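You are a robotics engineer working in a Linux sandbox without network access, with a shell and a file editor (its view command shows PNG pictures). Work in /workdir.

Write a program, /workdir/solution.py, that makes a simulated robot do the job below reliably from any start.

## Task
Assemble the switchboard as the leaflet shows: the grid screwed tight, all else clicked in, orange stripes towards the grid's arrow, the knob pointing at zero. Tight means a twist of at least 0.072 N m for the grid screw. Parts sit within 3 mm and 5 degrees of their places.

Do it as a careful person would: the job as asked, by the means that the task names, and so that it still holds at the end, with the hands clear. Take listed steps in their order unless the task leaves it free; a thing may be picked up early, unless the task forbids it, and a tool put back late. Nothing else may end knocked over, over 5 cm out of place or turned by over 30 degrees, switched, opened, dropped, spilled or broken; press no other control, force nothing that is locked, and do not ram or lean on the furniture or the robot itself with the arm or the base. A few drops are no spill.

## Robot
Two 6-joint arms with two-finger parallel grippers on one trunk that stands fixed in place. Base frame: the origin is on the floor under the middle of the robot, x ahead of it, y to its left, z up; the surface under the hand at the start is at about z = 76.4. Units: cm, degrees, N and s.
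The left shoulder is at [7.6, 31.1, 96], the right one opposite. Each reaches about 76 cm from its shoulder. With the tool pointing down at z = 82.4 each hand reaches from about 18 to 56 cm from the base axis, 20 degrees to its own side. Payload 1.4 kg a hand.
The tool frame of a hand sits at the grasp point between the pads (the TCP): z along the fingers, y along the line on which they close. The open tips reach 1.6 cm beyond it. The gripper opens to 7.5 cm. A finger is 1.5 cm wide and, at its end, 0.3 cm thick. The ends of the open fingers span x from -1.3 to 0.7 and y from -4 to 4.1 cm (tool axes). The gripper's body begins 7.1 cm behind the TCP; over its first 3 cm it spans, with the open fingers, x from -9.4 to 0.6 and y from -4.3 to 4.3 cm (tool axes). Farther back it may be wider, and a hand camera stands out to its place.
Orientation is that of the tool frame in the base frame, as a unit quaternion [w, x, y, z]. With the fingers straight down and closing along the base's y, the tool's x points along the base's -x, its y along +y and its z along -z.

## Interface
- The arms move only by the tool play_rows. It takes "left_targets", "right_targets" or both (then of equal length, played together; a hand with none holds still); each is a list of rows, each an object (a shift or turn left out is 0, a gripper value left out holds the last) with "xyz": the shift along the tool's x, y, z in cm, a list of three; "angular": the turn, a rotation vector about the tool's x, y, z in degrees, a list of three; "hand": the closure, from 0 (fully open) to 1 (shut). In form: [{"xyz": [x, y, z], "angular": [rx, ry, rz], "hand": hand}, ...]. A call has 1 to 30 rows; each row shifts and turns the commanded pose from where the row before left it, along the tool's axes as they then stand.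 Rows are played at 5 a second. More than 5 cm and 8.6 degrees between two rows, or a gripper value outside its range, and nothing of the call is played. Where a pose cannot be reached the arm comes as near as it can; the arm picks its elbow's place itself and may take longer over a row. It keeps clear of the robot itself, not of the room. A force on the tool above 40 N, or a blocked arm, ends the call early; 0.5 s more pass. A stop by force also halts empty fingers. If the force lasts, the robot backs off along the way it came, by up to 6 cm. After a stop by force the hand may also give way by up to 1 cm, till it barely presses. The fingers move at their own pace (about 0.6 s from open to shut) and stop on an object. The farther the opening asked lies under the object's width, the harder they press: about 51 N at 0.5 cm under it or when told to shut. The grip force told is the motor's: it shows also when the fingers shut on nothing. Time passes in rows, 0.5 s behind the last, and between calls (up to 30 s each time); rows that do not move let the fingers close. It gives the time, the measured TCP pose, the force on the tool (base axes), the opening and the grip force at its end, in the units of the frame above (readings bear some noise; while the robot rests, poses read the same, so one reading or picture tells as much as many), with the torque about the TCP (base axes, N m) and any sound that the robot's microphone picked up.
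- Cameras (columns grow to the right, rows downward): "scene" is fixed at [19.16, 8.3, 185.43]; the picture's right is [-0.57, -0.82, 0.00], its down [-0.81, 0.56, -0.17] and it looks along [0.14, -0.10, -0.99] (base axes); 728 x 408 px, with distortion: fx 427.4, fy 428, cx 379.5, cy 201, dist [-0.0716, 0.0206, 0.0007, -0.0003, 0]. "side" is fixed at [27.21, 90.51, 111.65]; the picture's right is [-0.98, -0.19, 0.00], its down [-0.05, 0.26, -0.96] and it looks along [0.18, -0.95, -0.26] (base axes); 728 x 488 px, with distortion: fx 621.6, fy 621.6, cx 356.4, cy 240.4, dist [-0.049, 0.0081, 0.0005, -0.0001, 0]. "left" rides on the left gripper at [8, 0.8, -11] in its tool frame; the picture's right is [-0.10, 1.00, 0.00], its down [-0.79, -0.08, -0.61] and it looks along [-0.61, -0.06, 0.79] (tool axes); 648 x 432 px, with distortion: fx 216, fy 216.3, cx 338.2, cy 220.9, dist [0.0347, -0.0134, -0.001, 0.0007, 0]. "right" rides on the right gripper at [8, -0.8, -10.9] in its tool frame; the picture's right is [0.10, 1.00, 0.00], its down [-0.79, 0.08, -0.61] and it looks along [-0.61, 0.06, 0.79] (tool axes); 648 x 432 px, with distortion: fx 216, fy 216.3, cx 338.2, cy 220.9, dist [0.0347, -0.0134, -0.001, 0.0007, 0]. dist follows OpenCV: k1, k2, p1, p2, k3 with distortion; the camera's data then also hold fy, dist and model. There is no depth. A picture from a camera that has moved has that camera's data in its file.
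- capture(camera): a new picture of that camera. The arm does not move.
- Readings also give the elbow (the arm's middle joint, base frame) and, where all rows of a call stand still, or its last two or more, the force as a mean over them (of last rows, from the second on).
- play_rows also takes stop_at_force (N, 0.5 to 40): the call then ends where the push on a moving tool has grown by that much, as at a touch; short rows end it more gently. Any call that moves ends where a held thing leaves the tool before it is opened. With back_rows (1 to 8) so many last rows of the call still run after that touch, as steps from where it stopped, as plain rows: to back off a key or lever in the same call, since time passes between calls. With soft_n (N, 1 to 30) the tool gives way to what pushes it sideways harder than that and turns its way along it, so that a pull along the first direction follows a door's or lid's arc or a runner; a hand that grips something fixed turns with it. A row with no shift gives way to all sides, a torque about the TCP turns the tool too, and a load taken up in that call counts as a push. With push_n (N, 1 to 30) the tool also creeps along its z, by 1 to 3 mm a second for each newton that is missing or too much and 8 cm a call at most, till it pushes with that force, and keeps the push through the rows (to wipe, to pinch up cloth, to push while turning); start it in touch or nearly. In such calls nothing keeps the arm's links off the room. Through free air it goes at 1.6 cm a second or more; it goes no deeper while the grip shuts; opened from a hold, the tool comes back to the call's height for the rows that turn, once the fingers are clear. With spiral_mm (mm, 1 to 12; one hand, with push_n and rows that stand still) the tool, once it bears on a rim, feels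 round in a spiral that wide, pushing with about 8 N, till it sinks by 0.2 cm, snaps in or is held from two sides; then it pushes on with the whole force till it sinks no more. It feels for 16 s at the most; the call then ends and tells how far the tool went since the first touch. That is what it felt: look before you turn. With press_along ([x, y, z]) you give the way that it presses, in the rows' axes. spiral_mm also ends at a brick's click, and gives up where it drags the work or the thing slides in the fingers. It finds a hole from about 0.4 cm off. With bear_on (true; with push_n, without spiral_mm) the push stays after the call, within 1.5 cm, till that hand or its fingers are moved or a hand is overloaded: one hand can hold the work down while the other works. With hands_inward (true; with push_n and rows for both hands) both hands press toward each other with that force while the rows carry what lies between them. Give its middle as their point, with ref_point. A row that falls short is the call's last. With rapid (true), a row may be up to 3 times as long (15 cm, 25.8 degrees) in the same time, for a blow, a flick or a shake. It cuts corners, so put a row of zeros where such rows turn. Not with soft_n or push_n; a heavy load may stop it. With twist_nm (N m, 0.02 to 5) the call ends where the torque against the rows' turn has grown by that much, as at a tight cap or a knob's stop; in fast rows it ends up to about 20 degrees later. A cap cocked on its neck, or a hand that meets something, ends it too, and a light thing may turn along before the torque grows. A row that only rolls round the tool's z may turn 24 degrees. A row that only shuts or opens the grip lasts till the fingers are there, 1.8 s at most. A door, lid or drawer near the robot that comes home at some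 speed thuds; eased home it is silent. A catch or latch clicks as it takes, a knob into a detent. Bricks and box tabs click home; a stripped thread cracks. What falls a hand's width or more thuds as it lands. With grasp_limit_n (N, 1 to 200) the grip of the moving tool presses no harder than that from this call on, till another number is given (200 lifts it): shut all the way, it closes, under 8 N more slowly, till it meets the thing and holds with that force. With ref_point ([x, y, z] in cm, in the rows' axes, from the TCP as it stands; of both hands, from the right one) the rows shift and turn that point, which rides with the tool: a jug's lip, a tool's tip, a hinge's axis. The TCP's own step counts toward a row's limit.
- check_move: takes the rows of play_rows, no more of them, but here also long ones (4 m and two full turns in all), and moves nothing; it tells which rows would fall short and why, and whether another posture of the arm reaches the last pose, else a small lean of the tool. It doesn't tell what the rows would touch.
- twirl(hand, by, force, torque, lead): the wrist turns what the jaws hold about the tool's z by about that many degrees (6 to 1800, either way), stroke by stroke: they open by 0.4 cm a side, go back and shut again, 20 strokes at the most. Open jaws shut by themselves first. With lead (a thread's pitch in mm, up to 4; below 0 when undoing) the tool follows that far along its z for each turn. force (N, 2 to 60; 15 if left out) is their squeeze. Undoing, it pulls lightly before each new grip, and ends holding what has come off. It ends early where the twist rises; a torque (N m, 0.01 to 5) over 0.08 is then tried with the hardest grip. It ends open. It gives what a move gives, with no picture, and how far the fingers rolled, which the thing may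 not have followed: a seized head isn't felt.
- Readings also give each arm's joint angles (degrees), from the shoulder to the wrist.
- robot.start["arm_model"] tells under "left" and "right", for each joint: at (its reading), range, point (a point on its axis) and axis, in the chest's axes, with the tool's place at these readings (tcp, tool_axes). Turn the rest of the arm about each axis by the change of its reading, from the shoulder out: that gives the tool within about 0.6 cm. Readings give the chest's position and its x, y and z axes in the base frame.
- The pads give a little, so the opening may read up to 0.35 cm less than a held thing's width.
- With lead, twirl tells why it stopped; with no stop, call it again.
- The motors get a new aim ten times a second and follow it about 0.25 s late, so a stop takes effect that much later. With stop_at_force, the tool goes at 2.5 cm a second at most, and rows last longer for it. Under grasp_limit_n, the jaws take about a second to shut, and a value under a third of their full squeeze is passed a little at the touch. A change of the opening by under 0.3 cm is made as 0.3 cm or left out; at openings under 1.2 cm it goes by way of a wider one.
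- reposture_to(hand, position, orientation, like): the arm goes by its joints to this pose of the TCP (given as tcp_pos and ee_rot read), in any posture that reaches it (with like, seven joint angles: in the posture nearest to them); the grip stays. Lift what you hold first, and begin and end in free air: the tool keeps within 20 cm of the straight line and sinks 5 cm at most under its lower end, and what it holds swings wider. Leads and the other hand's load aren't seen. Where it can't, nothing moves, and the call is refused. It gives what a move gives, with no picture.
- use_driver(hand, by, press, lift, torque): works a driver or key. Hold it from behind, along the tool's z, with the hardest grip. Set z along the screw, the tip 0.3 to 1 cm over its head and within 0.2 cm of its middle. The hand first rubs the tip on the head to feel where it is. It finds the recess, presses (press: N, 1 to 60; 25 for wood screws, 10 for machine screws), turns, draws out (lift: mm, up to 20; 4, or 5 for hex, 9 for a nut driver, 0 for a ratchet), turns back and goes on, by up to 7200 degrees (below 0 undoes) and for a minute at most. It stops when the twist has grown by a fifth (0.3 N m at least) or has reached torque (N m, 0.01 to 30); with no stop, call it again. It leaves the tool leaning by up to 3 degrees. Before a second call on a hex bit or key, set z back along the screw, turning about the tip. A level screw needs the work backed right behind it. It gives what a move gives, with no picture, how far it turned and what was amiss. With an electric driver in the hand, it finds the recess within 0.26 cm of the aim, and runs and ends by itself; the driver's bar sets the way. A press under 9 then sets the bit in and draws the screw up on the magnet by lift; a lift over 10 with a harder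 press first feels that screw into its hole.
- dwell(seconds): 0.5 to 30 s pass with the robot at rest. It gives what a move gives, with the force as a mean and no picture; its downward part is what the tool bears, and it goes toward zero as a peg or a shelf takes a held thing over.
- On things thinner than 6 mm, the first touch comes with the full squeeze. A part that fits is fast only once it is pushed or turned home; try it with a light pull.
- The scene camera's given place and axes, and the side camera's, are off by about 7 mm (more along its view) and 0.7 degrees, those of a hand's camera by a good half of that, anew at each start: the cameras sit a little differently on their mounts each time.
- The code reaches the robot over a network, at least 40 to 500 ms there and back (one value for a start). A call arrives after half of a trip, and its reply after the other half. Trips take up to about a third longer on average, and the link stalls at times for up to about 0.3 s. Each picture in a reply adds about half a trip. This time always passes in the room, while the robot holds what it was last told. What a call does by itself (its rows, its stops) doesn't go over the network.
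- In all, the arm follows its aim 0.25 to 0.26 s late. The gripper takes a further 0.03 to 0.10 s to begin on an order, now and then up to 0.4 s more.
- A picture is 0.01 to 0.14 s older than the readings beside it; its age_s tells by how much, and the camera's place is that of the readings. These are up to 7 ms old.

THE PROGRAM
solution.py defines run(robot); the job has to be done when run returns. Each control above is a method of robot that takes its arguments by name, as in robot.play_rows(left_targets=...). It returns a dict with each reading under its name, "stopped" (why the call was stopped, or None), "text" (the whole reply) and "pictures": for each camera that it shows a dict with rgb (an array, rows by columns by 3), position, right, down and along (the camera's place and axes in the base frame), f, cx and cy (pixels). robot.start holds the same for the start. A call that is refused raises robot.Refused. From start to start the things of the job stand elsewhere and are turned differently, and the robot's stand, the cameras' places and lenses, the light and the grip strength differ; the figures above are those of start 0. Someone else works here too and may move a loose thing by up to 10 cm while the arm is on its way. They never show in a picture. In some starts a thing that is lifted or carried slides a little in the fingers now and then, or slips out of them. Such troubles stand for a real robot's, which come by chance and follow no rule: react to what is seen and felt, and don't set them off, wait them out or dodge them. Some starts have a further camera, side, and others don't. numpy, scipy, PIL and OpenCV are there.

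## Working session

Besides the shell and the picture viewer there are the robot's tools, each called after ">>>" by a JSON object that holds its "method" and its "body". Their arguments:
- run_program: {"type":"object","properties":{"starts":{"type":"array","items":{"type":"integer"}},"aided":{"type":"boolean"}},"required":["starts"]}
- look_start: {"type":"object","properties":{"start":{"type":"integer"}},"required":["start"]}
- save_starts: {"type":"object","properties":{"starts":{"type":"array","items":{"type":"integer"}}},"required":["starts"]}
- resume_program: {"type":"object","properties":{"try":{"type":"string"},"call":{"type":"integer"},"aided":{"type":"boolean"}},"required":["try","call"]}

Start 0 reads:
time: 0.0
left_tcp_pos: [25.7, 46.9, 99.43]
left_ee_rot: [0.001, 0.0, 1.0, 0.003]
left_ft_force: [0.4, 0.4, -0.7]
left_torque: [-0.01, 0.0, -0.03]
left_width: 7.5
left_grip_force: 0.0
left_joint angles: [-34.9, 4.6, 0.0, 96.5, 78.6, 90.2, -34.9]
left_elbow: [9.4, 32.4, 122.28]
right_tcp_pos: [26.61, -45.72, 99.52]
right_ee_rot: [0.0, 0.002, 1.0, -0.005]
right_ft_force: [-0.2, -0.1, 0.1]
right_torque: [-0.01, 0.01, 0.0]
right_width: 7.5
right_grip_force: 0.1
right_joint angles: [-31.9, 4.8, 0.0, 96.1, 78.8, 90.5, -31.7]
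right_elbow: [9.58, -32.22, 122.31]
chest position: [0.01, -0.0, 95.99]
chest axes: [[1.0, -0.0002, 0.0], [0.0002, 1.0, 0.0], [0.0, 0.0, 1.0]]
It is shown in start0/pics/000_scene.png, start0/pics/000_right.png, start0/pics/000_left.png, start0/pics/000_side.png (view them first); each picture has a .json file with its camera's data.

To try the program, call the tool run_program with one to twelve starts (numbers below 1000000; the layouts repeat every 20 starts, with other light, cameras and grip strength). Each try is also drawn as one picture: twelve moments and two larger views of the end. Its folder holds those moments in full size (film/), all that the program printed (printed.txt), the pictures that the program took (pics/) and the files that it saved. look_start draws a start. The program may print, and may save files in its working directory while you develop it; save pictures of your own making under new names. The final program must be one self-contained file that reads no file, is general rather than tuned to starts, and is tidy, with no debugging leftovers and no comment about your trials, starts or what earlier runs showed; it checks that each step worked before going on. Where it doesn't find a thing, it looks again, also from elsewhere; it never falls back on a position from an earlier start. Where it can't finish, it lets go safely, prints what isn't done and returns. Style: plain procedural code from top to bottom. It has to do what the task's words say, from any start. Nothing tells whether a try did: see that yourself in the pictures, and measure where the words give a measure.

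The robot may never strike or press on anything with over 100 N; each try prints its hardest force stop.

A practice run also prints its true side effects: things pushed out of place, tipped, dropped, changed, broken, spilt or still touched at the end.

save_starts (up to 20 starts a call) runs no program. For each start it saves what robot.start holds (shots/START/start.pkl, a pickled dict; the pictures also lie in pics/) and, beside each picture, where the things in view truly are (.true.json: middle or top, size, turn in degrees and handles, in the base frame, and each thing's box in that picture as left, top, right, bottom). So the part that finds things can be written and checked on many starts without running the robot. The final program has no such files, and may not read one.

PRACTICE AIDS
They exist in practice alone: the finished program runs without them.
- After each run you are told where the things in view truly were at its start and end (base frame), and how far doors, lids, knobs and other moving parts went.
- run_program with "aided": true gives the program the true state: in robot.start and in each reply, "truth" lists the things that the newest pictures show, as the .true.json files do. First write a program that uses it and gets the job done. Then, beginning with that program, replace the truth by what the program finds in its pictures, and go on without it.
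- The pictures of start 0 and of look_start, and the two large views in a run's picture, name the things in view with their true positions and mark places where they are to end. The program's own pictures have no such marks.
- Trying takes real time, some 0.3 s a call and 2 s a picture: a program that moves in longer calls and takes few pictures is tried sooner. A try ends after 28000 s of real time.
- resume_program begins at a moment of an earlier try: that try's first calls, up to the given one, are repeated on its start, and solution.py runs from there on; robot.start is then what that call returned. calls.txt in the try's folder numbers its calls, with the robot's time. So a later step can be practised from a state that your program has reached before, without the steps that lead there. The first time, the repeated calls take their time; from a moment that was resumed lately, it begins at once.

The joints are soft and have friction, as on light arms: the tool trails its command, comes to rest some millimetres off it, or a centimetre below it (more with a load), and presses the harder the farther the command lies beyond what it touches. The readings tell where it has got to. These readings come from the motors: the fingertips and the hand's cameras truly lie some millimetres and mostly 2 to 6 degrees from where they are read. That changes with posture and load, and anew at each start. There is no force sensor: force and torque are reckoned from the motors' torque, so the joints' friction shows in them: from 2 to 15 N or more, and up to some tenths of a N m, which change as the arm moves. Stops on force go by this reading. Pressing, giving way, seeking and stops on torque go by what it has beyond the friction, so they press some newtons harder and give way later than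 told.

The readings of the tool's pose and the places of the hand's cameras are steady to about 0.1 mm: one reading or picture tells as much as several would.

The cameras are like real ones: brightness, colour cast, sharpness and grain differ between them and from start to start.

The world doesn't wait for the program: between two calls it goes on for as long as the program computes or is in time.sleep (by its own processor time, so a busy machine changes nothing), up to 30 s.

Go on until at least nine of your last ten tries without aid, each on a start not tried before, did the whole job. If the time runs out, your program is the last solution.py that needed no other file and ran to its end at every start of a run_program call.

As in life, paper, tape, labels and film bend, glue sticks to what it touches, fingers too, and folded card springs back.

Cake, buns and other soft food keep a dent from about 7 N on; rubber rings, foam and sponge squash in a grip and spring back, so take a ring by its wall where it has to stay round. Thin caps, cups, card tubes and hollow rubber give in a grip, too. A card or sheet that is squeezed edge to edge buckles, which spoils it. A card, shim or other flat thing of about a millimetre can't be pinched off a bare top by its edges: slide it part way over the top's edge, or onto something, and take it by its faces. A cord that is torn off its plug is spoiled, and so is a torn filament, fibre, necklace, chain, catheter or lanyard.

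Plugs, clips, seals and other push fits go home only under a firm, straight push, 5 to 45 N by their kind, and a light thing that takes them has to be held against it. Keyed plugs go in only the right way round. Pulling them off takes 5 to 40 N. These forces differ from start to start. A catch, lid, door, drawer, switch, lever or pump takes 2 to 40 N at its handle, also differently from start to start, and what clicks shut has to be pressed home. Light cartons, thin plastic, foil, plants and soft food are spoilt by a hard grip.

```bash
cd /workdir; ls -laR . | head -50; nproc; free -g; python3 -c "import cv2, numpy, scipy; print(cv2.__version__, numpy.__version__, scipy.__version__)"; python3 --version; pip list 2>/dev/null
```

```text
.:
total 16
drwxr-xr-x  4 agent agent 4096 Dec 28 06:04 .
drwxr-xr-x 22 root  root  4096 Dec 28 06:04 ..
drwxr-xr-x  2 agent agent 4096 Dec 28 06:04 pics
drwxr-xr-x  3 agent agent 4096 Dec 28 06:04 start0

./pics:
total 8
drwxr-xr-x 2 agent agent 4096 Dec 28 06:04 .
drwxr-xr-x 4 agent agent 4096 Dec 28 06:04 ..

./start0:
total 12
drwxr-xr-x 3 agent agent 4096 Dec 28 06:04 .
drwxr-xr-x 4 agent agent 4096 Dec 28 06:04 ..
drwxr-xr-x 2 agent agent 4096 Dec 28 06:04 pics

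./start0/pics:
total 1788
drwxr-xr-x 2 agent agent   4096 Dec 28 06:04 .
drwxr-xr-x 3 agent agent   4096 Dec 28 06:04 ..
-rw-r--r-- 1 agent agent    275 Jan  1  1970 000_left.json
-rw-r--r-- 1 agent agent 423531 Jan  1  1970 000_left.png
-rw-r--r-- 1 agent agent    275 Jan  1  1970 000_right.json
-rw-r--r-- 1 agent agent 356333 Jan  1  1970 000_right.png
-rw-r--r-- 1 agent agent    271 Jan  1  1970 000_scene.json
-rw-r--r-- 1 agent agent 514221 Jan  1  1970 000_scene.png
-rw-r--r-- 1 agent agent    274 Jan  1  1970 000_side.json
-rw-r--r-- 1 agent agent 506769 Jan  1  1970 000_side.png
2
               total        used        free      shared  buff/cache   available
Mem:               3           0           3           0           0           3
Swap:              0           0           0
4.12.0 2.3.5 1.16.1
Python 3.13.15
```

View /workdir/start0/pics/000_scene.png

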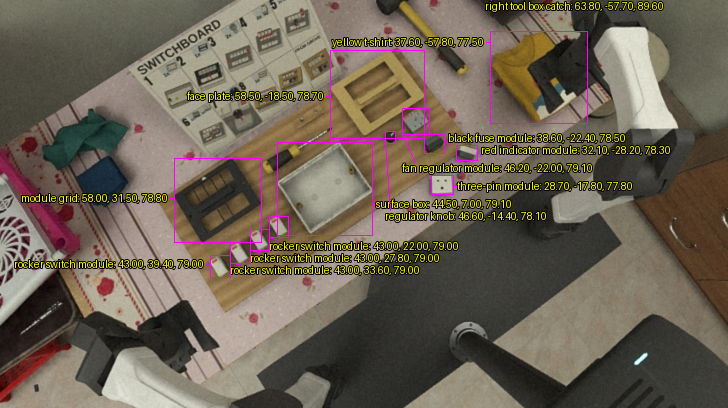

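View /workdir/start0/pics/000_right.png

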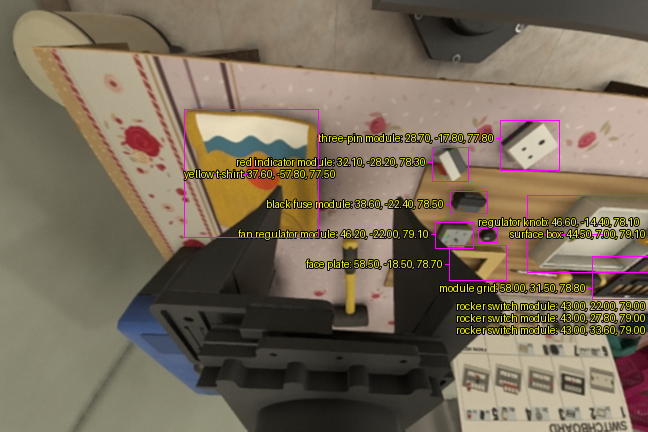

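View /workdir/start0/pics/000_left.png

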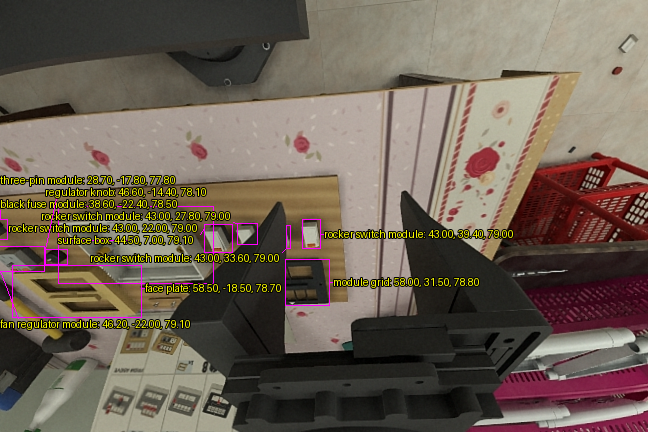

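View /workdir/start0/pics/000_side.png

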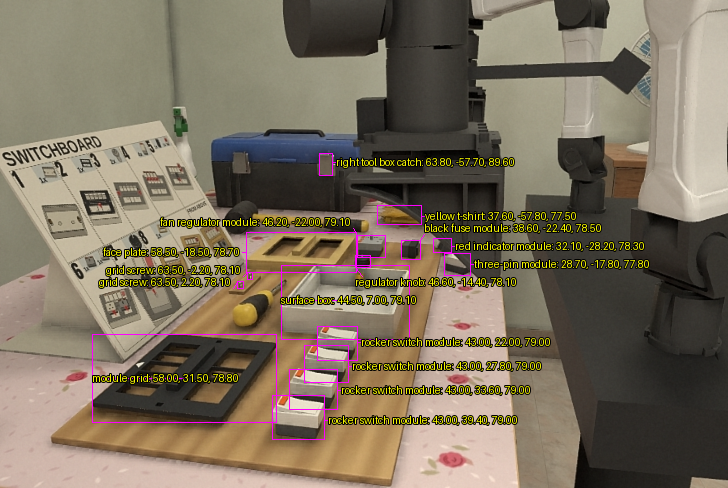

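>>> {"method": "save_starts", "body": {"starts": [0,1,2,3,4,5,6,7,8,9,10,11,12,13,14,15,16,17,18,19]}}

```text
shots/0: start.pkl, pics/000_scene.true.json, pics/000_right.true.json, pics/000_left.true.json, pics/000_side.true.json
shots/1: start.pkl, pics/000_scene.true.json, pics/000_right.true.json, pics/000_left.true.json, pics/000_side.true.json
shots/2: start.pkl, pics/000_scene.true.json, pics/000_right.true.json, pics/000_left.true.json, pics/000_side.true.json
shots/3: start.pkl, pics/000_scene.true.json, pics/000_right.true.json, pics/000_left.true.json, pics/000_side.true.json
shots/4: start.pkl, pics/000_scene.true.json, pics/000_right.true.json, pics/000_left.true.json, pics/000_side.true.json
shots/5: start.pkl, pics/000_scene.true.json, pics/000_right.true.json, pics/000_left.true.json, pics/000_side.true.json
shots/6: start.pkl, pics/000_scene.true.json, pics/000_right.true.json, pics/000_left.true.json, pics/000_side.true.json
shots/7: start.pkl, pics/000_scene.true.json, pics/000_right.true.json, pics/000_left.true.json, pics/000_side.true.json
shots/8: start.pkl, pics/000_scene.true.json, pics/000_right.true.json, pics/000_left.true.json, pics/000_side.true.json
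shots/9: start.pkl, pics/000_scene.true.json, pics/000_right.true.json, pics/000_left.true.json, pics/000_side.true.json
shots/10: start.pkl, pics/000_scene.true.json, pics/000_right.true.json, pics/000_left.true.json, pics/000_side.true.json
shots/11: start.pkl, pics/000_scene.true.json, pics/000_right.true.json, pics/000_left.true.json, pics/000_side.true.json
shots/12: start.pkl, pics/000_scene.true.json, pics/000_right.true.json, pics/000_left.true.json, pics/000_side.true.json
shots/13: start.pkl, pics/000_scene.true.json, pics/000_right.true.json, pics/000_left.true.json, pics/000_side.true.json
shots/14: start.pkl, pics/000_scene.true.json, pics/000_right.true.json, pics/000_left.true.json, pics/000_side.true.json
shots/15: start.pkl, pics/000_scene.true.json, pics/000_right.true.json, pics/000_left.true.json, pics/000_side.true.json
shots/16: start.pkl, pics/000_scene.true.json, pics/000_right.true.json, pics/000_left.true.json, pics/000_side.true.json
shots/17: start.pkl, pics/000_scene.true.json, pics/000_right.true.json, pics/000_left.true.json, pics/000_side.true.json
shots/18: start.pkl, pics/000_scene.true.json, pics/000_right.true.json, pics/000_left.true.json, pics/000_side.true.json
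shots/19: start.pkl, pics/000_scene.true.json, pics/000_right.true.json, pics/000_left.true.json, pics/000_side.true.json
```

```bash
cd /workdir; cat start0/pics/*.json; ls -R shots | head -40
```

```text
{"position": [17.67, 47.63, 110.31], "right": [0.0971, 0.9953, 0.0054], "down": [0.7861, -0.0801, 0.6128], "along": [0.6103, -0.0553, -0.7902], "f": 216.0, "cx": 338.2, "cy": 220.9, "fy": 216.3, "dist": [0.0347, -0.0134, -0.001, 0.0007, 0], "model": "radial", "age_s": 0.039}{"position": [18.52, -46.44, 110.42], "right": [-0.0942, 0.9955, -0.0107], "down": [0.7869, 0.0811, 0.6117], "along": [0.6099, 0.0491, -0.791], "f": 216.0, "cx": 338.2, "cy": 220.9, "fy": 216.3, "dist": [0.0347, -0.0134, -0.001, 0.0007, 0], "model": "radial", "age_s": 0.035}{"position": [19.16, 8.3, 185.43], "right": [-0.5709, -0.821, 0.0], "down": [-0.8095, 0.5628, -0.167], "along": [0.1371, -0.0953, -0.986], "f": 427.4, "cx": 379.5, "cy": 201.0, "fy": 428.0, "dist": [-0.0716, 0.0206, 0.0007, -0.0003, 0], "model": "radial", "age_s": 0.066}{"position": [27.21, 90.51, 111.65], "right": [-0.9817, -0.1905, 0.0], "down": [-0.0502, 0.2585, -0.9647], "along": [0.1837, -0.947, -0.2633], "f": 621.6, "cx": 356.4, "cy": 240.4, "fy": 621.6, "dist": [-0.049, 0.0081, 0.0005, -0.0001, 0], "model": "radial", "age_s": 0.081}shots:
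0
1
10
11
12
13
14
15
16
17
18
19
2
3
4
5
6
7
8
9

shots/0:
pics
start.pkl

shots/0/pics:
000_left.json
000_left.png
000_left.true.json
000_right.json
000_right.png
000_right.true.json
000_scene.json
000_scene.png
000_scene.true.json
000_side.json
000_side.png
000_side.true.json
```

```bash
cd /workdir; for c in scene side; do cat shots/0/pics/000_$c.true.json; echo; echo; done; python3 -c "
import pickle
d=pickle.load(open('shots/0/start.pkl','rb'))
for k,v in d.items():
    if k=='pictures':
        for c,p in v.items(): print(c,{kk:(vv.shape if kk=='rgb' else vv) for kk,vv in p.items()})
    else: print(k,repr(v))
"
```

```text
{"time_s": 0.0, "things": [{"name": "surface box", "centre": [44.5, 7.0, 79.1], "size": [18.7, 15.5, 3.6], "yaw": -90.0, "tilt": 0, "foot_top_z": [77.3, 80.9], "box": [277, 142, 372, 235]}, {"name": "module grid", "centre": [58.0, 31.5, 78.8], "size": [17.8, 14.6, 1.4], "yaw": -90.0, "tilt": 0, "foot_top_z": [78.1, 79.4], "box": [174, 158, 261, 242]}, {"name": "grid screw", "centre": [63.5, 2.2, 78.1], "size": [0.9, 0.9, 1.6], "yaw": -90.0, "tilt": 0, "foot_top_z": [77.3, 78.9]}, {"name": "grid screw", "centre": [63.5, -2.2, 78.1], "size": [0.9, 0.9, 1.6], "yaw": -90.0, "tilt": 0, "foot_top_z": [77.3, 78.9]}, {"name": "rocker switch module", "centre": [43.0, 22.0, 79.0], "size": [2.5, 4.6, 3.3], "yaw": -90.0, "tilt": 0, "foot_top_z": [77.3, 80.6], "box": [269, 216, 288, 237]}, {"name": "rocker switch module", "centre": [43.0, 27.8, 79.0], "size": [2.5, 4.6, 3.3], "yaw": -90.0, "tilt": 0, "foot_top_z": [77.3, 80.6], "box": [250, 229, 269, 250]}, {"name": "rocker switch module", "centre": [43.0, 33.6, 79.0], "size": [2.5, 4.6, 3.3], "yaw": -90.0, "tilt": 0, "foot_top_z": [77.3, 80.6], "box": [230, 242, 250, 263]}, {"name": "rocker switch module",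 "centre": [43.0, 39.4, 79.0], "size": [2.5, 4.6, 3.3], "yaw": -90.0, "tilt": 0, "foot_top_z": [77.3, 80.6], "box": [210, 255, 230, 277]}, {"name": "red indicator module", "centre": [32.1, -28.2, 78.3], "size": [2.5, 4.6, 3.1], "yaw": 180.0, "tilt": 78, "foot_top_z": [76.2, 80.4], "box": [456, 145, 477, 160]}, {"name": "black fuse module", "centre": [38.6, -22.4, 78.5], "size": [2.5, 4.6, 3.2], "yaw": -3.0, "tilt": 90, "foot_top_z": [77.3, 79.8], "box": [424, 134, 444, 153]}, {"name": "three-pin module", "centre": [28.7, -17.8, 77.8], "size": [5.1, 4.6, 2.8], "yaw": 57.0, "tilt": 0, "foot_top_z": [76.4, 79.2], "box": [431, 175, 453, 194]}, {"name": "fan regulator module", "centre": [46.2, -22.0, 79.1], "size": [5.1, 4.6, 3.7], "yaw": -90.0, "tilt": 0, "foot_top_z": [77.3, 81.0], "box": [402, 108, 429, 134]}, {"name": "regulator knob", "centre": [46.6, -14.4, 78.1], "size": [2.7, 2.7, 1.6], "yaw": -170.0, "tilt": 0, "foot_top_z": [77.3, 78.9], "box": [385, 131, 395, 143]}, {"name": "face plate", "centre": [58.5, -18.5, 78.7], "size": [19.5, 16.3, 2.8], "yaw": -90.0, "tilt": 0, "foot_top_z": [77.3, 80.0], "box": [330, 50, 424, 138]}, {"name": "yellow t-shirt", "centre": [37.6, -57.8, 77.5], "corners": [[47.9, -67.5, 76.6], [47.6, -48.4, 78.3], [28.1, -49.0, 78.2], [27.9, -66.7, 76.9]], "top_z": 79.7, "own_corners": [[48.6, -55.0, 77.7], [48.5, -62.5, 77.2], [40.6, -64.4, 77.3], [40.6, -51.4, 77.5]], "lies_open": 0.29, "neck": [48.8, -57.3, 77.3], "box": [490, 31, 587, 123]}, {"name": "right tool box catch", "centre": [63.8, -57.7, 89.6], "handles": [[63.8, -57.0, 91.3]], "moves": "turns", "axis": [-1.0, 0.0, 0.0], "pivot": [63.8, -58.3, 86.6], "now": 0.0, "shut_open": [0.0, 100.0], "box": [485, -20, 497, -9]}]}

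{"time_s": 0.0, "things": [{"name": "surface box", "centre": [44.5, 7.0, 79.1], "size": [18.7, 15.5, 3.6], "yaw": -90.0, "tilt": 0, "foot_top_z": [77.3, 80.9], "box": [281, 265, 409, 339]}, {"name": "module grid", "centre": [58.0, 31.5, 78.8], "size": [17.8, 14.6, 1.4], "yaw": -90.0, "tilt": 0, "foot_top_z": [78.1, 79.4], "box": [92, 334, 276, 422]}, {"name": "grid screw", "centre": [63.5, 2.2, 78.1], "size": [0.9, 0.9, 1.6], "yaw": -90.0, "tilt": 0, "foot_top_z": [77.3, 78.9], "box": [237, 281, 243, 288]}, {"name": "grid screw", "centre": [63.5, -2.2, 78.1], "size": [0.9, 0.9, 1.6], "yaw": -90.0, "tilt": 0, "foot_top_z": [77.3, 78.9], "box": [247, 272, 252, 279]}, {"name": "rocker switch module", "centre": [43.0, 22.0, 79.0], "size": [2.5, 4.6, 3.3], "yaw": -90.0, "tilt": 0, "foot_top_z": [77.3, 80.6], "box": [317, 326, 357, 360]}, {"name": "rocker switch module", "centre": [43.0, 27.8, 79.0], "size": [2.5, 4.6, 3.3], "yaw": -90.0, "tilt": 0, "foot_top_z": [77.3, 80.6], "box": [304, 345, 348, 382]}, {"name": "rocker switch module", "centre": [43.0, 33.6, 79.0], "size": [2.5, 4.6, 3.3], "yaw": -90.0, "tilt": 0, "foot_top_z": [77.3, 80.6], "box": [289, 369, 337, 409]}, {"name": "rocker switch module", "centre": [43.0, 39.4, 79.0], "size": [2.5, 4.6, 3.3], "yaw": -90.0, "tilt": 0, "foot_top_z": [77.3, 80.6], "box": [272, 395, 324, 439]}, {"name": "red indicator module", "centre": [32.1, -28.2, 78.3], "size": [2.5, 4.6, 3.1], "yaw": 180.0, "tilt": 78, "foot_top_z": [76.2, 80.4], "box": [433, 238, 451, 252]}, {"name": "black fuse module", "centre": [38.6, -22.4, 78.5], "size": [2.5, 4.6, 3.2], "yaw": -3.0, "tilt": 90, "foot_top_z": [77.3, 79.8], "box": [401, 240, 420, 259]}, {"name": "three-pin module", "centre": [28.7, -17.8, 77.8], "size": [5.1, 4.6, 2.8], "yaw": 57.0, "tilt":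 0, "foot_top_z": [76.4, 79.2], "box": [444, 253, 470, 275]}, {"name": "fan regulator module", "centre": [46.2, -22.0, 79.1], "size": [5.1, 4.6, 3.7], "yaw": -90.0, "tilt": 0, "foot_top_z": [77.3, 81.0], "box": [357, 235, 385, 257]}, {"name": "regulator knob", "centre": [46.6, -14.4, 78.1], "size": [2.7, 2.7, 1.6], "yaw": -170.0, "tilt": 0, "foot_top_z": [77.3, 78.9], "box": [355, 255, 370, 267]}, {"name": "face plate", "centre": [58.5, -18.5, 78.7], "size": [19.5, 16.3, 2.8], "yaw": -90.0, "tilt": 0, "foot_top_z": [77.3, 80.0], "box": [246, 232, 356, 272]}, {"name": "yellow t-shirt", "centre": [37.6, -57.8, 77.5], "corners": [[47.9, -67.5, 76.6], [47.6, -48.4, 78.3], [28.1, -49.0, 78.2], [27.9, -66.7, 76.9]], "top_z": 79.7, "own_corners": [[48.6, -55.0, 77.7], [48.5, -62.5, 77.2], [40.6, -64.4, 77.3], [40.6, -51.4, 77.5]], "lies_open": 0.29, "neck": [48.8, -57.3, 77.3], "box": [377, 205, 421, 224]}, {"name": "right tool box catch", "centre": [63.8, -57.7, 89.6], "handles": [[63.8, -57.0, 91.3]], "moves": "turns", "axis": [-1.0, 0.0, 0.0], "pivot": [63.8, -58.3, 86.6], "now": 0.0, "shut_open": [0.0, 100.0], "box": [319, 153, 332, 175]}]}

stopped None
text 'time: 0.0\nleft_tcp_pos: [25.7, 46.9, 99.43]\nleft_ee_rot: [0.001, 0.0, 1.0, 0.003]\nleft_ft_force: [0.4, 0.4, -0.7]\nleft_torque: [-0.01, 0.0, -0.03]\nleft_width: 7.5\nleft_grip_force: 0.0\nleft_joint angles: [-34.9, 4.6, 0.0, 96.5, 78.6, 90.2, -34.9]\nleft_elbow: [9.4, 32.4, 122.28]\nright_tcp_pos: [26.61, -45.72, 99.52]\nright_ee_rot: [0.0, 0.002, 1.0, -0.005]\nright_ft_force: [-0.2, -0.1, 0.1]\nright_torque: [-0.01, 0.01, 0.0]\nright_width: 7.5\nright_grip_force: 0.1\nright_joint angles: [-31.9, 4.8, 0.0, 96.1, 78.8, 90.5, -31.7]\nright_elbow: [9.58, -32.22, 122.31]\nchest position: [0.01, -0.0, 95.99]\nchest axes: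 [[1.0, -0.0002, 0.0], [0.0002, 1.0, 0.0], [0.0, 0.0, 1.0]]'
time 0.0
left_tcp_pos [25.7, 46.9, 99.43]
left_ee_rot [0.001, 0.0, 1.0, 0.003]
left_ft_force [0.4, 0.4, -0.7]
left_torque [-0.01, 0.0, -0.03]
left_width 7.5
left_grip_force 0.0
left_joint angles [-34.9, 4.6, 0.0, 96.5, 78.6, 90.2, -34.9]
left_elbow [9.4, 32.4, 122.28]
right_tcp_pos [26.61, -45.72, 99.52]
right_ee_rot [0.0, 0.002, 1.0, -0.005]
right_ft_force [-0.2, -0.1, 0.1]
right_torque [-0.01, 0.01, 0.0]
right_width 7.5
right_grip_force 0.1
right_joint angles [-31.9, 4.8, 0.0, 96.1, 78.8, 90.5, -31.7]
right_elbow [9.58, -32.22, 122.31]
chest position [0.01, -0.0, 95.99]
chest axes [[1.0, -0.0002, 0.0], [0.0002, 1.0, 0.0], [0.0, 0.0, 1.0]]
scene {'position': array([ 19.16,   8.3 , 185.43]), 'right': array([-0.5709, -0.821 ,  0.    ]), 'down': array([-0.8095,  0.5628, -0.167 ]), 'along': array([ 0.1371, -0.0953, -0.986 ]), 'f': 427.4, 'cx': 379.5, 'cy': 201.0, 'fy': 428.0, 'dist': array([-0.0716,  0.0206,  0.0007, -0.0003,  0.    ]), 'model': 'radial', 'age_s': 0.066, 'rgb': (408, 728, 3)}
right {'position': array([ 18.52, -46.44, 110.42]), 'right': array([-0.0942,  0.9955, -0.0107]), 'down': array([0.7869, 0.0811, 0.6117]), 'along': array([ 0.6099,  0.0491, -0.791 ]), 'f': 216.0, 'cx': 338.2, 'cy': 220.9, 'fy': 216.3, 'dist': array([ 0.0347, -0.0134, -0.001 ,  0.0007,  0.    ]), 'model': 'radial', 'age_s': 0.035, 'rgb': (432, 648, 3)}
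left {'position': array([ 17.67,  47.63, 110.31]), 'right': array([0.0971, 0.9953, 0.0054]), 'down': array([ 0.7861, -0.0801,  0.6128]), 'along': array([ 0.6103, -0.0553, -0.7902]), 'f': 216.0, 'cx': 338.2, 'cy': 220.9, 'fy': 216.3, 'dist': array([ 0.0347, -0.0134, -0.001 ,  0.0007,  0.    ]), 'model': 'radial', 'age_s': 0.039, 'rgb': (432, 648, 3)}
side {'position': array([ 27.21,  90.51, 111.65]), 'right': array([-0.9817, -0.1905,  0.    ]), 'down': array([-0.0502,  0.2585, -0.9647]), 'along': array([ 0.1837, -0.947 , -0.2633]), 'f': 621.6, 'cx': 356.4, 'cy': 240.4, 'fy': 621.6, 'dist': array([-0.049 ,  0.0081,  0.0005, -0.0001,  0.    ]), 'model': 'radial', 'age_s': 0.081, 'rgb': (488, 728, 3)}
arm_model {'left': {'at': [-34.9, 4.62, 0.0, 96.52, 78.62, 90.25, -34.86], 'range': [[-148.0, 173.0], [-88.0, 118.0], [0.0, 0.0], [2.0, 175.0], [-88.0, 88.0], [2.0, 178.0], [-118.0, 118.0]], 'point': [[6.0, 30.0, -4.09], [7.64, 31.14, 0.0], [7.64, 31.14, 0.0], [9.39, 32.36, 26.31], [30.05, 46.78, 27.47], [33.31, 49.06, 20.08], [30.08, 46.82, 16.54]], 'axis': [[0.0, 0.0, -1.0], [-0.5722, 0.8201, 0.0], [0.0, 0.0, 0.0], [-0.5722, 0.8201, 0.0], [-0.5722, 0.8201, 0.0], [0.8201, 0.5722, 0.0041], [-0.0009, -0.0059, 1.0]], 'slides': [False, False, False, False, False, False, False], 'tcp': [25.69, 46.89, 3.43], 'tool_axes': [[-1.0, -0.0009, -0.0009], [-0.0009, 1.0, 0.0059], [0.0009, 0.0059, -1.0]]}, 'right': {'at': [-31.86, 4.85, 0.0, 96.06, 78.79, 90.49, -31.68], 'range': [[-148.0, 173.0], [-88.0, 118.0], [0.0, 0.0], [2.0, 175.0], [-88.0, 88.0], [2.0, 178.0], [-118.0, 118.0]], 'point': [[6.0, -30.0, -4.09], [7.7, -31.05, 0.0], [7.7, -31.05, 0.0], [9.59, -32.23, 26.31], [30.99, -45.53, 27.56], [34.38, -47.64, 20.18], [31.02, -45.59, 16.63]], 'axis': [[0.0, 0.0, 1.0], [0.5278, 0.8494, 0.0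], [0.0, 0.0, 0.0], [0.5278, 0.8494, 0.0], [0.5278, 0.8494, 0.0], [-0.8493, 0.5278, -0.0053], [0.0, -0.0101, -1.0]], 'slides': [False, False, False, False, False, False, False], 'tcp': [26.62, -45.7, 3.53], 'tool_axes': [[-1.0, 0.0032, 0.0], [0.0032, 0.9999, -0.0101], [0.0, -0.0101, -1.0]]}}
```

```bash
cd /workdir; mkdir -p v; python3 -c "
import cv2, numpy as np, os
for name,rng in (('a',range(0,6)),('b',range(6,12)),('c',range(12,20))):
    ims=[]
    for s in rng:
        im=cv2.imread(f'shots/{s}/pics/000_scene.png'); im=cv2.resize(im,(728,408))
        cv2.putText(im,str(s),(10,30),0,1,(0,0,255),2); ims.append(im)
    rows=[np.hstack(ims[i:i+2]) for i in range(0,len(ims),2)]
    cv2.imwrite(f'v/scene_{name}.png',np.vstack(rows))
im=cv2.imread('shots/0/pics/000_side.png'); cv2.imwrite('v/side0.png',cv2.resize(im[100:480,0:500],None,fx=3,fy=3,interpolation=cv2.INTER_CUBIC))
im=cv2.imread('shots/0/pics/000_scene.png'); cv2.imwrite('v/scene0.png',cv2.resize(im[0:320,110:500],None,fx=4,fy=4,interpolation=cv2.INTER_CUBIC))
"
```

```text
(no output)
```

View /workdir/v/scene_a.png

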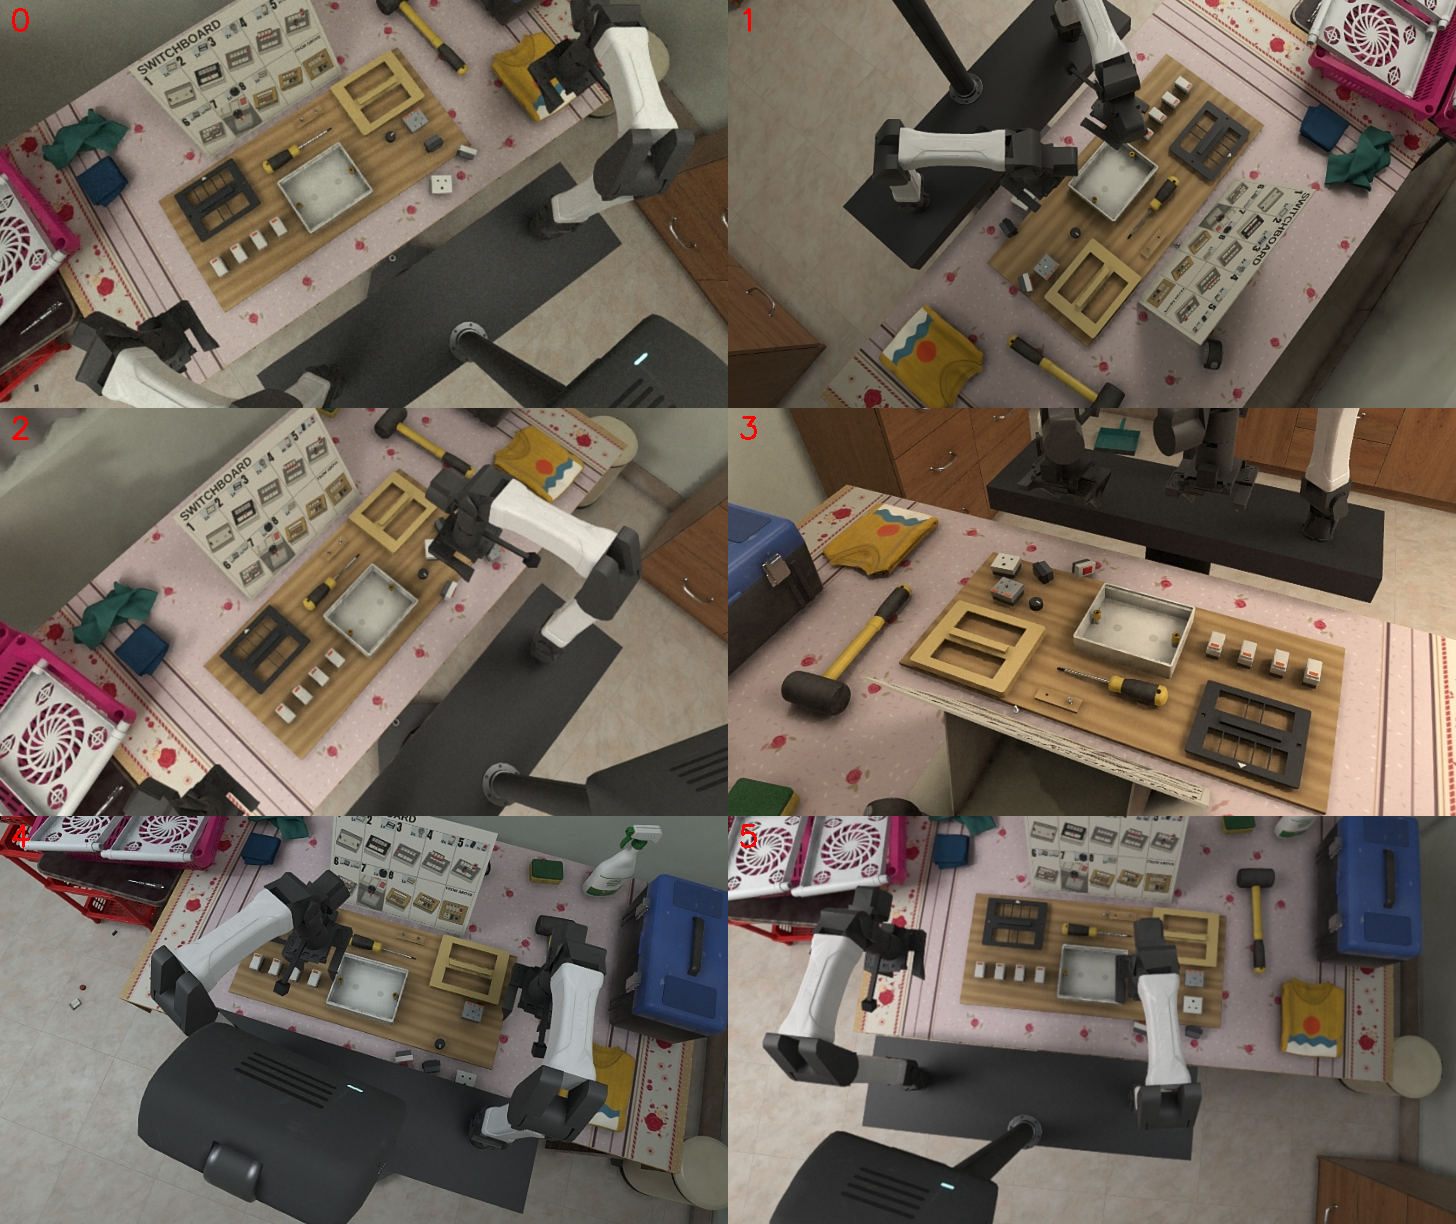

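View /workdir/v/side0.png

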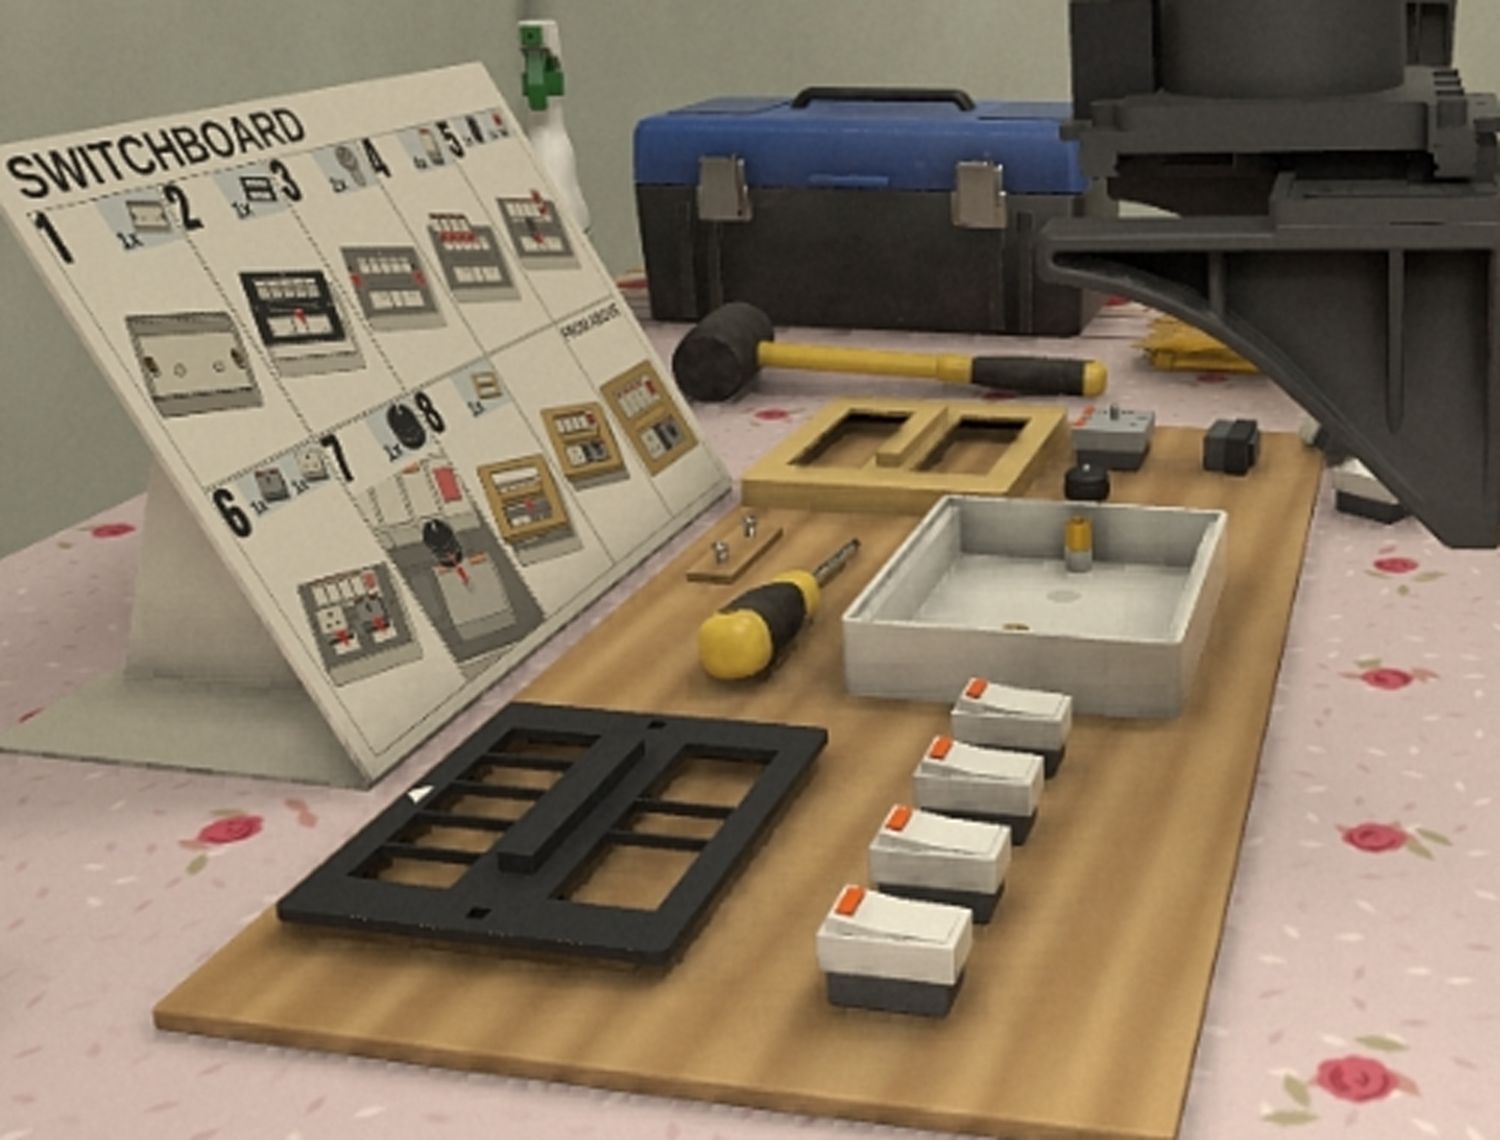

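View /workdir/v/scene0.png

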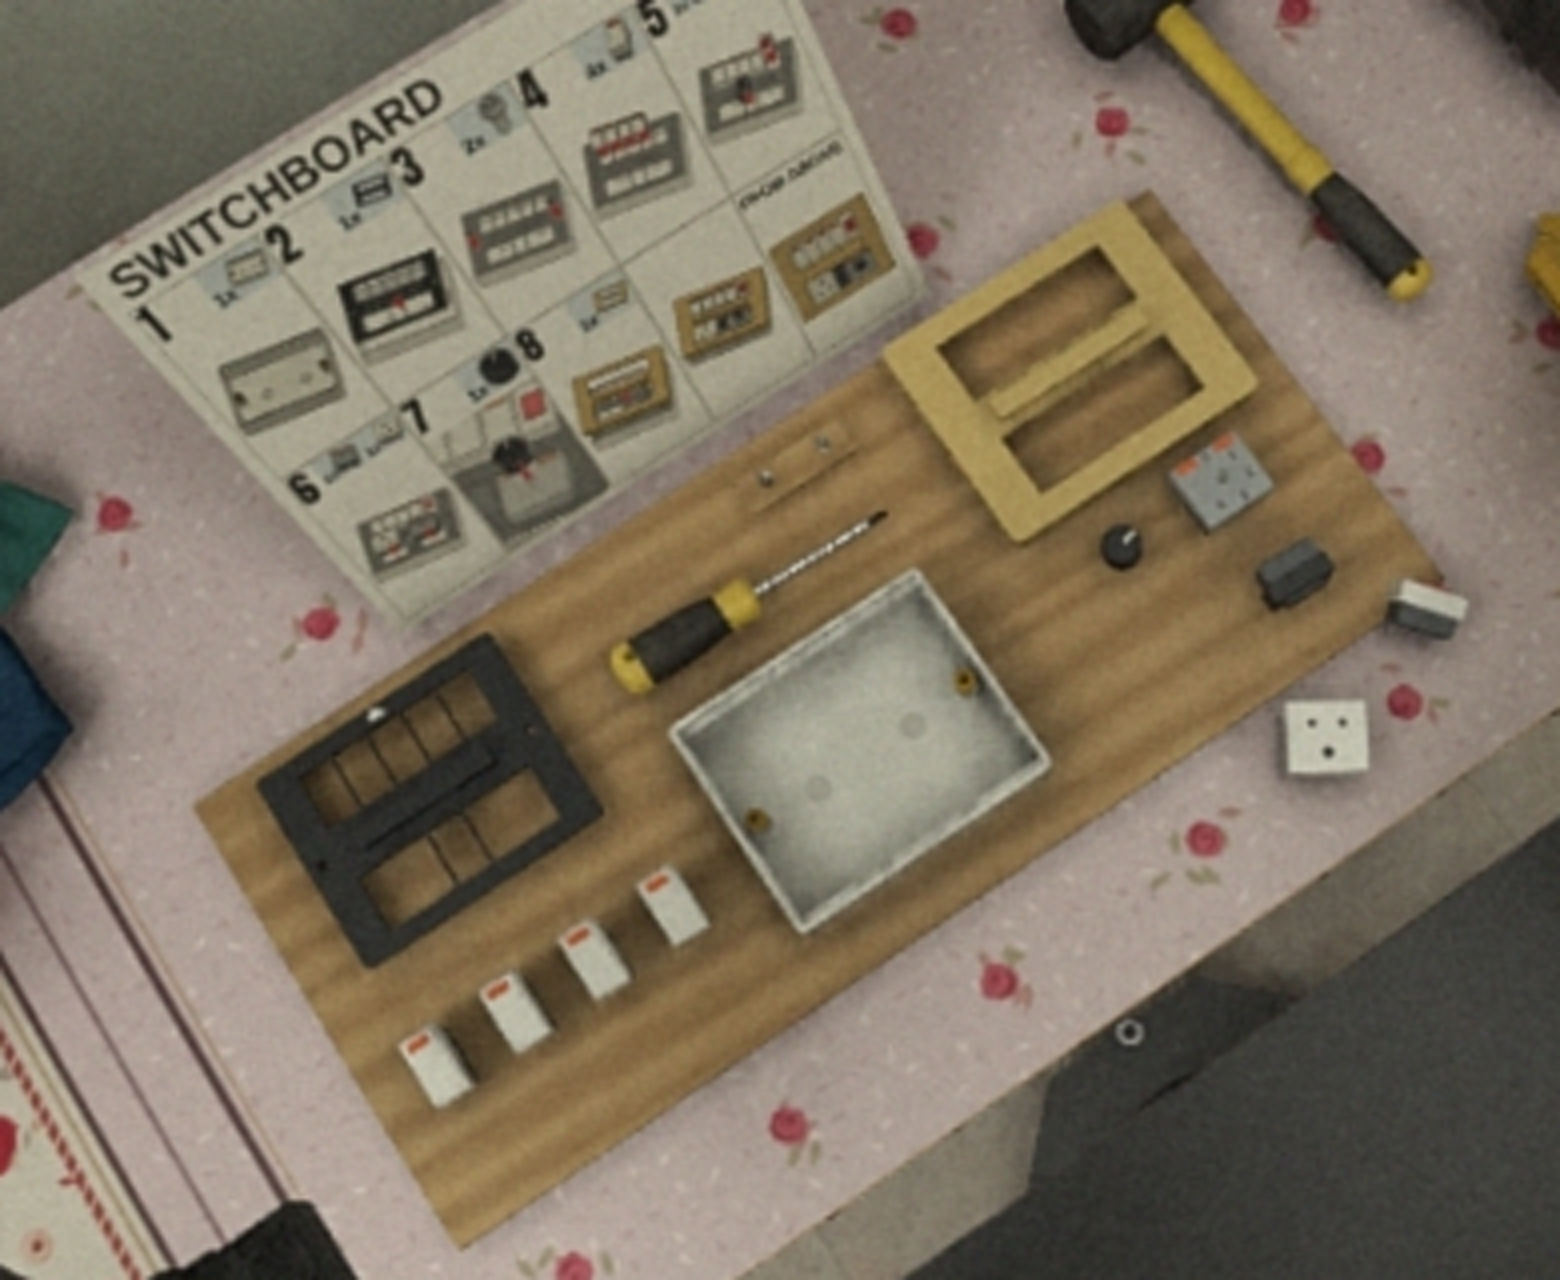

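```bash
cd /workdir; cat > tab.py <<'E'
import json,glob,pickle,sys
for s in sorted(int(p.split('/')[1]) for p in glob.glob('shots/*')):
    if len(sys.argv)>1 and str(s) not in sys.argv[1:]: continue
    th={}
    for f in glob.glob(f'shots/{s}/pics/*.true.json'):
        for t in json.load(open(f))['things']:
            th[(t['name'],tuple(t.get('centre',[0])))]=t
    d=pickle.load(open(f'shots/{s}/start.pkl','rb'))
    print('==',s,[k for k in ('scene','side') if k in d], d['scene']['position'], d['scene']['rgb'].shape, d['left']['rgb'].shape, d['left']['f'], 'L',d['left_tcp_pos'],'R',d['right_tcp_pos'],'chest',d['chest position'])
    for k,t in sorted(th.items()):
        if 'yaw' in t: print('  ',t['name'][:16].ljust(16),t['centre'],t['size'],t['yaw'],t['tilt'])
E
python3 tab.py 0 1 2 3 4 5 6
```

```text
Traceback (most recent call last):
  File "/workdir/tab.py", line 9, in <module>
    print('==',s,[k for k in ('scene','side') if k in d], d['scene']['position'], d['scene']['rgb'].shape, d['left']['rgb'].shape, d['left']['f'], 'L',d['left_tcp_pos'],'R',d['right_tcp_pos'],'chest',d['chest position'])
                                                          ~^^^^^^^^^
KeyError: 'scene'
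```

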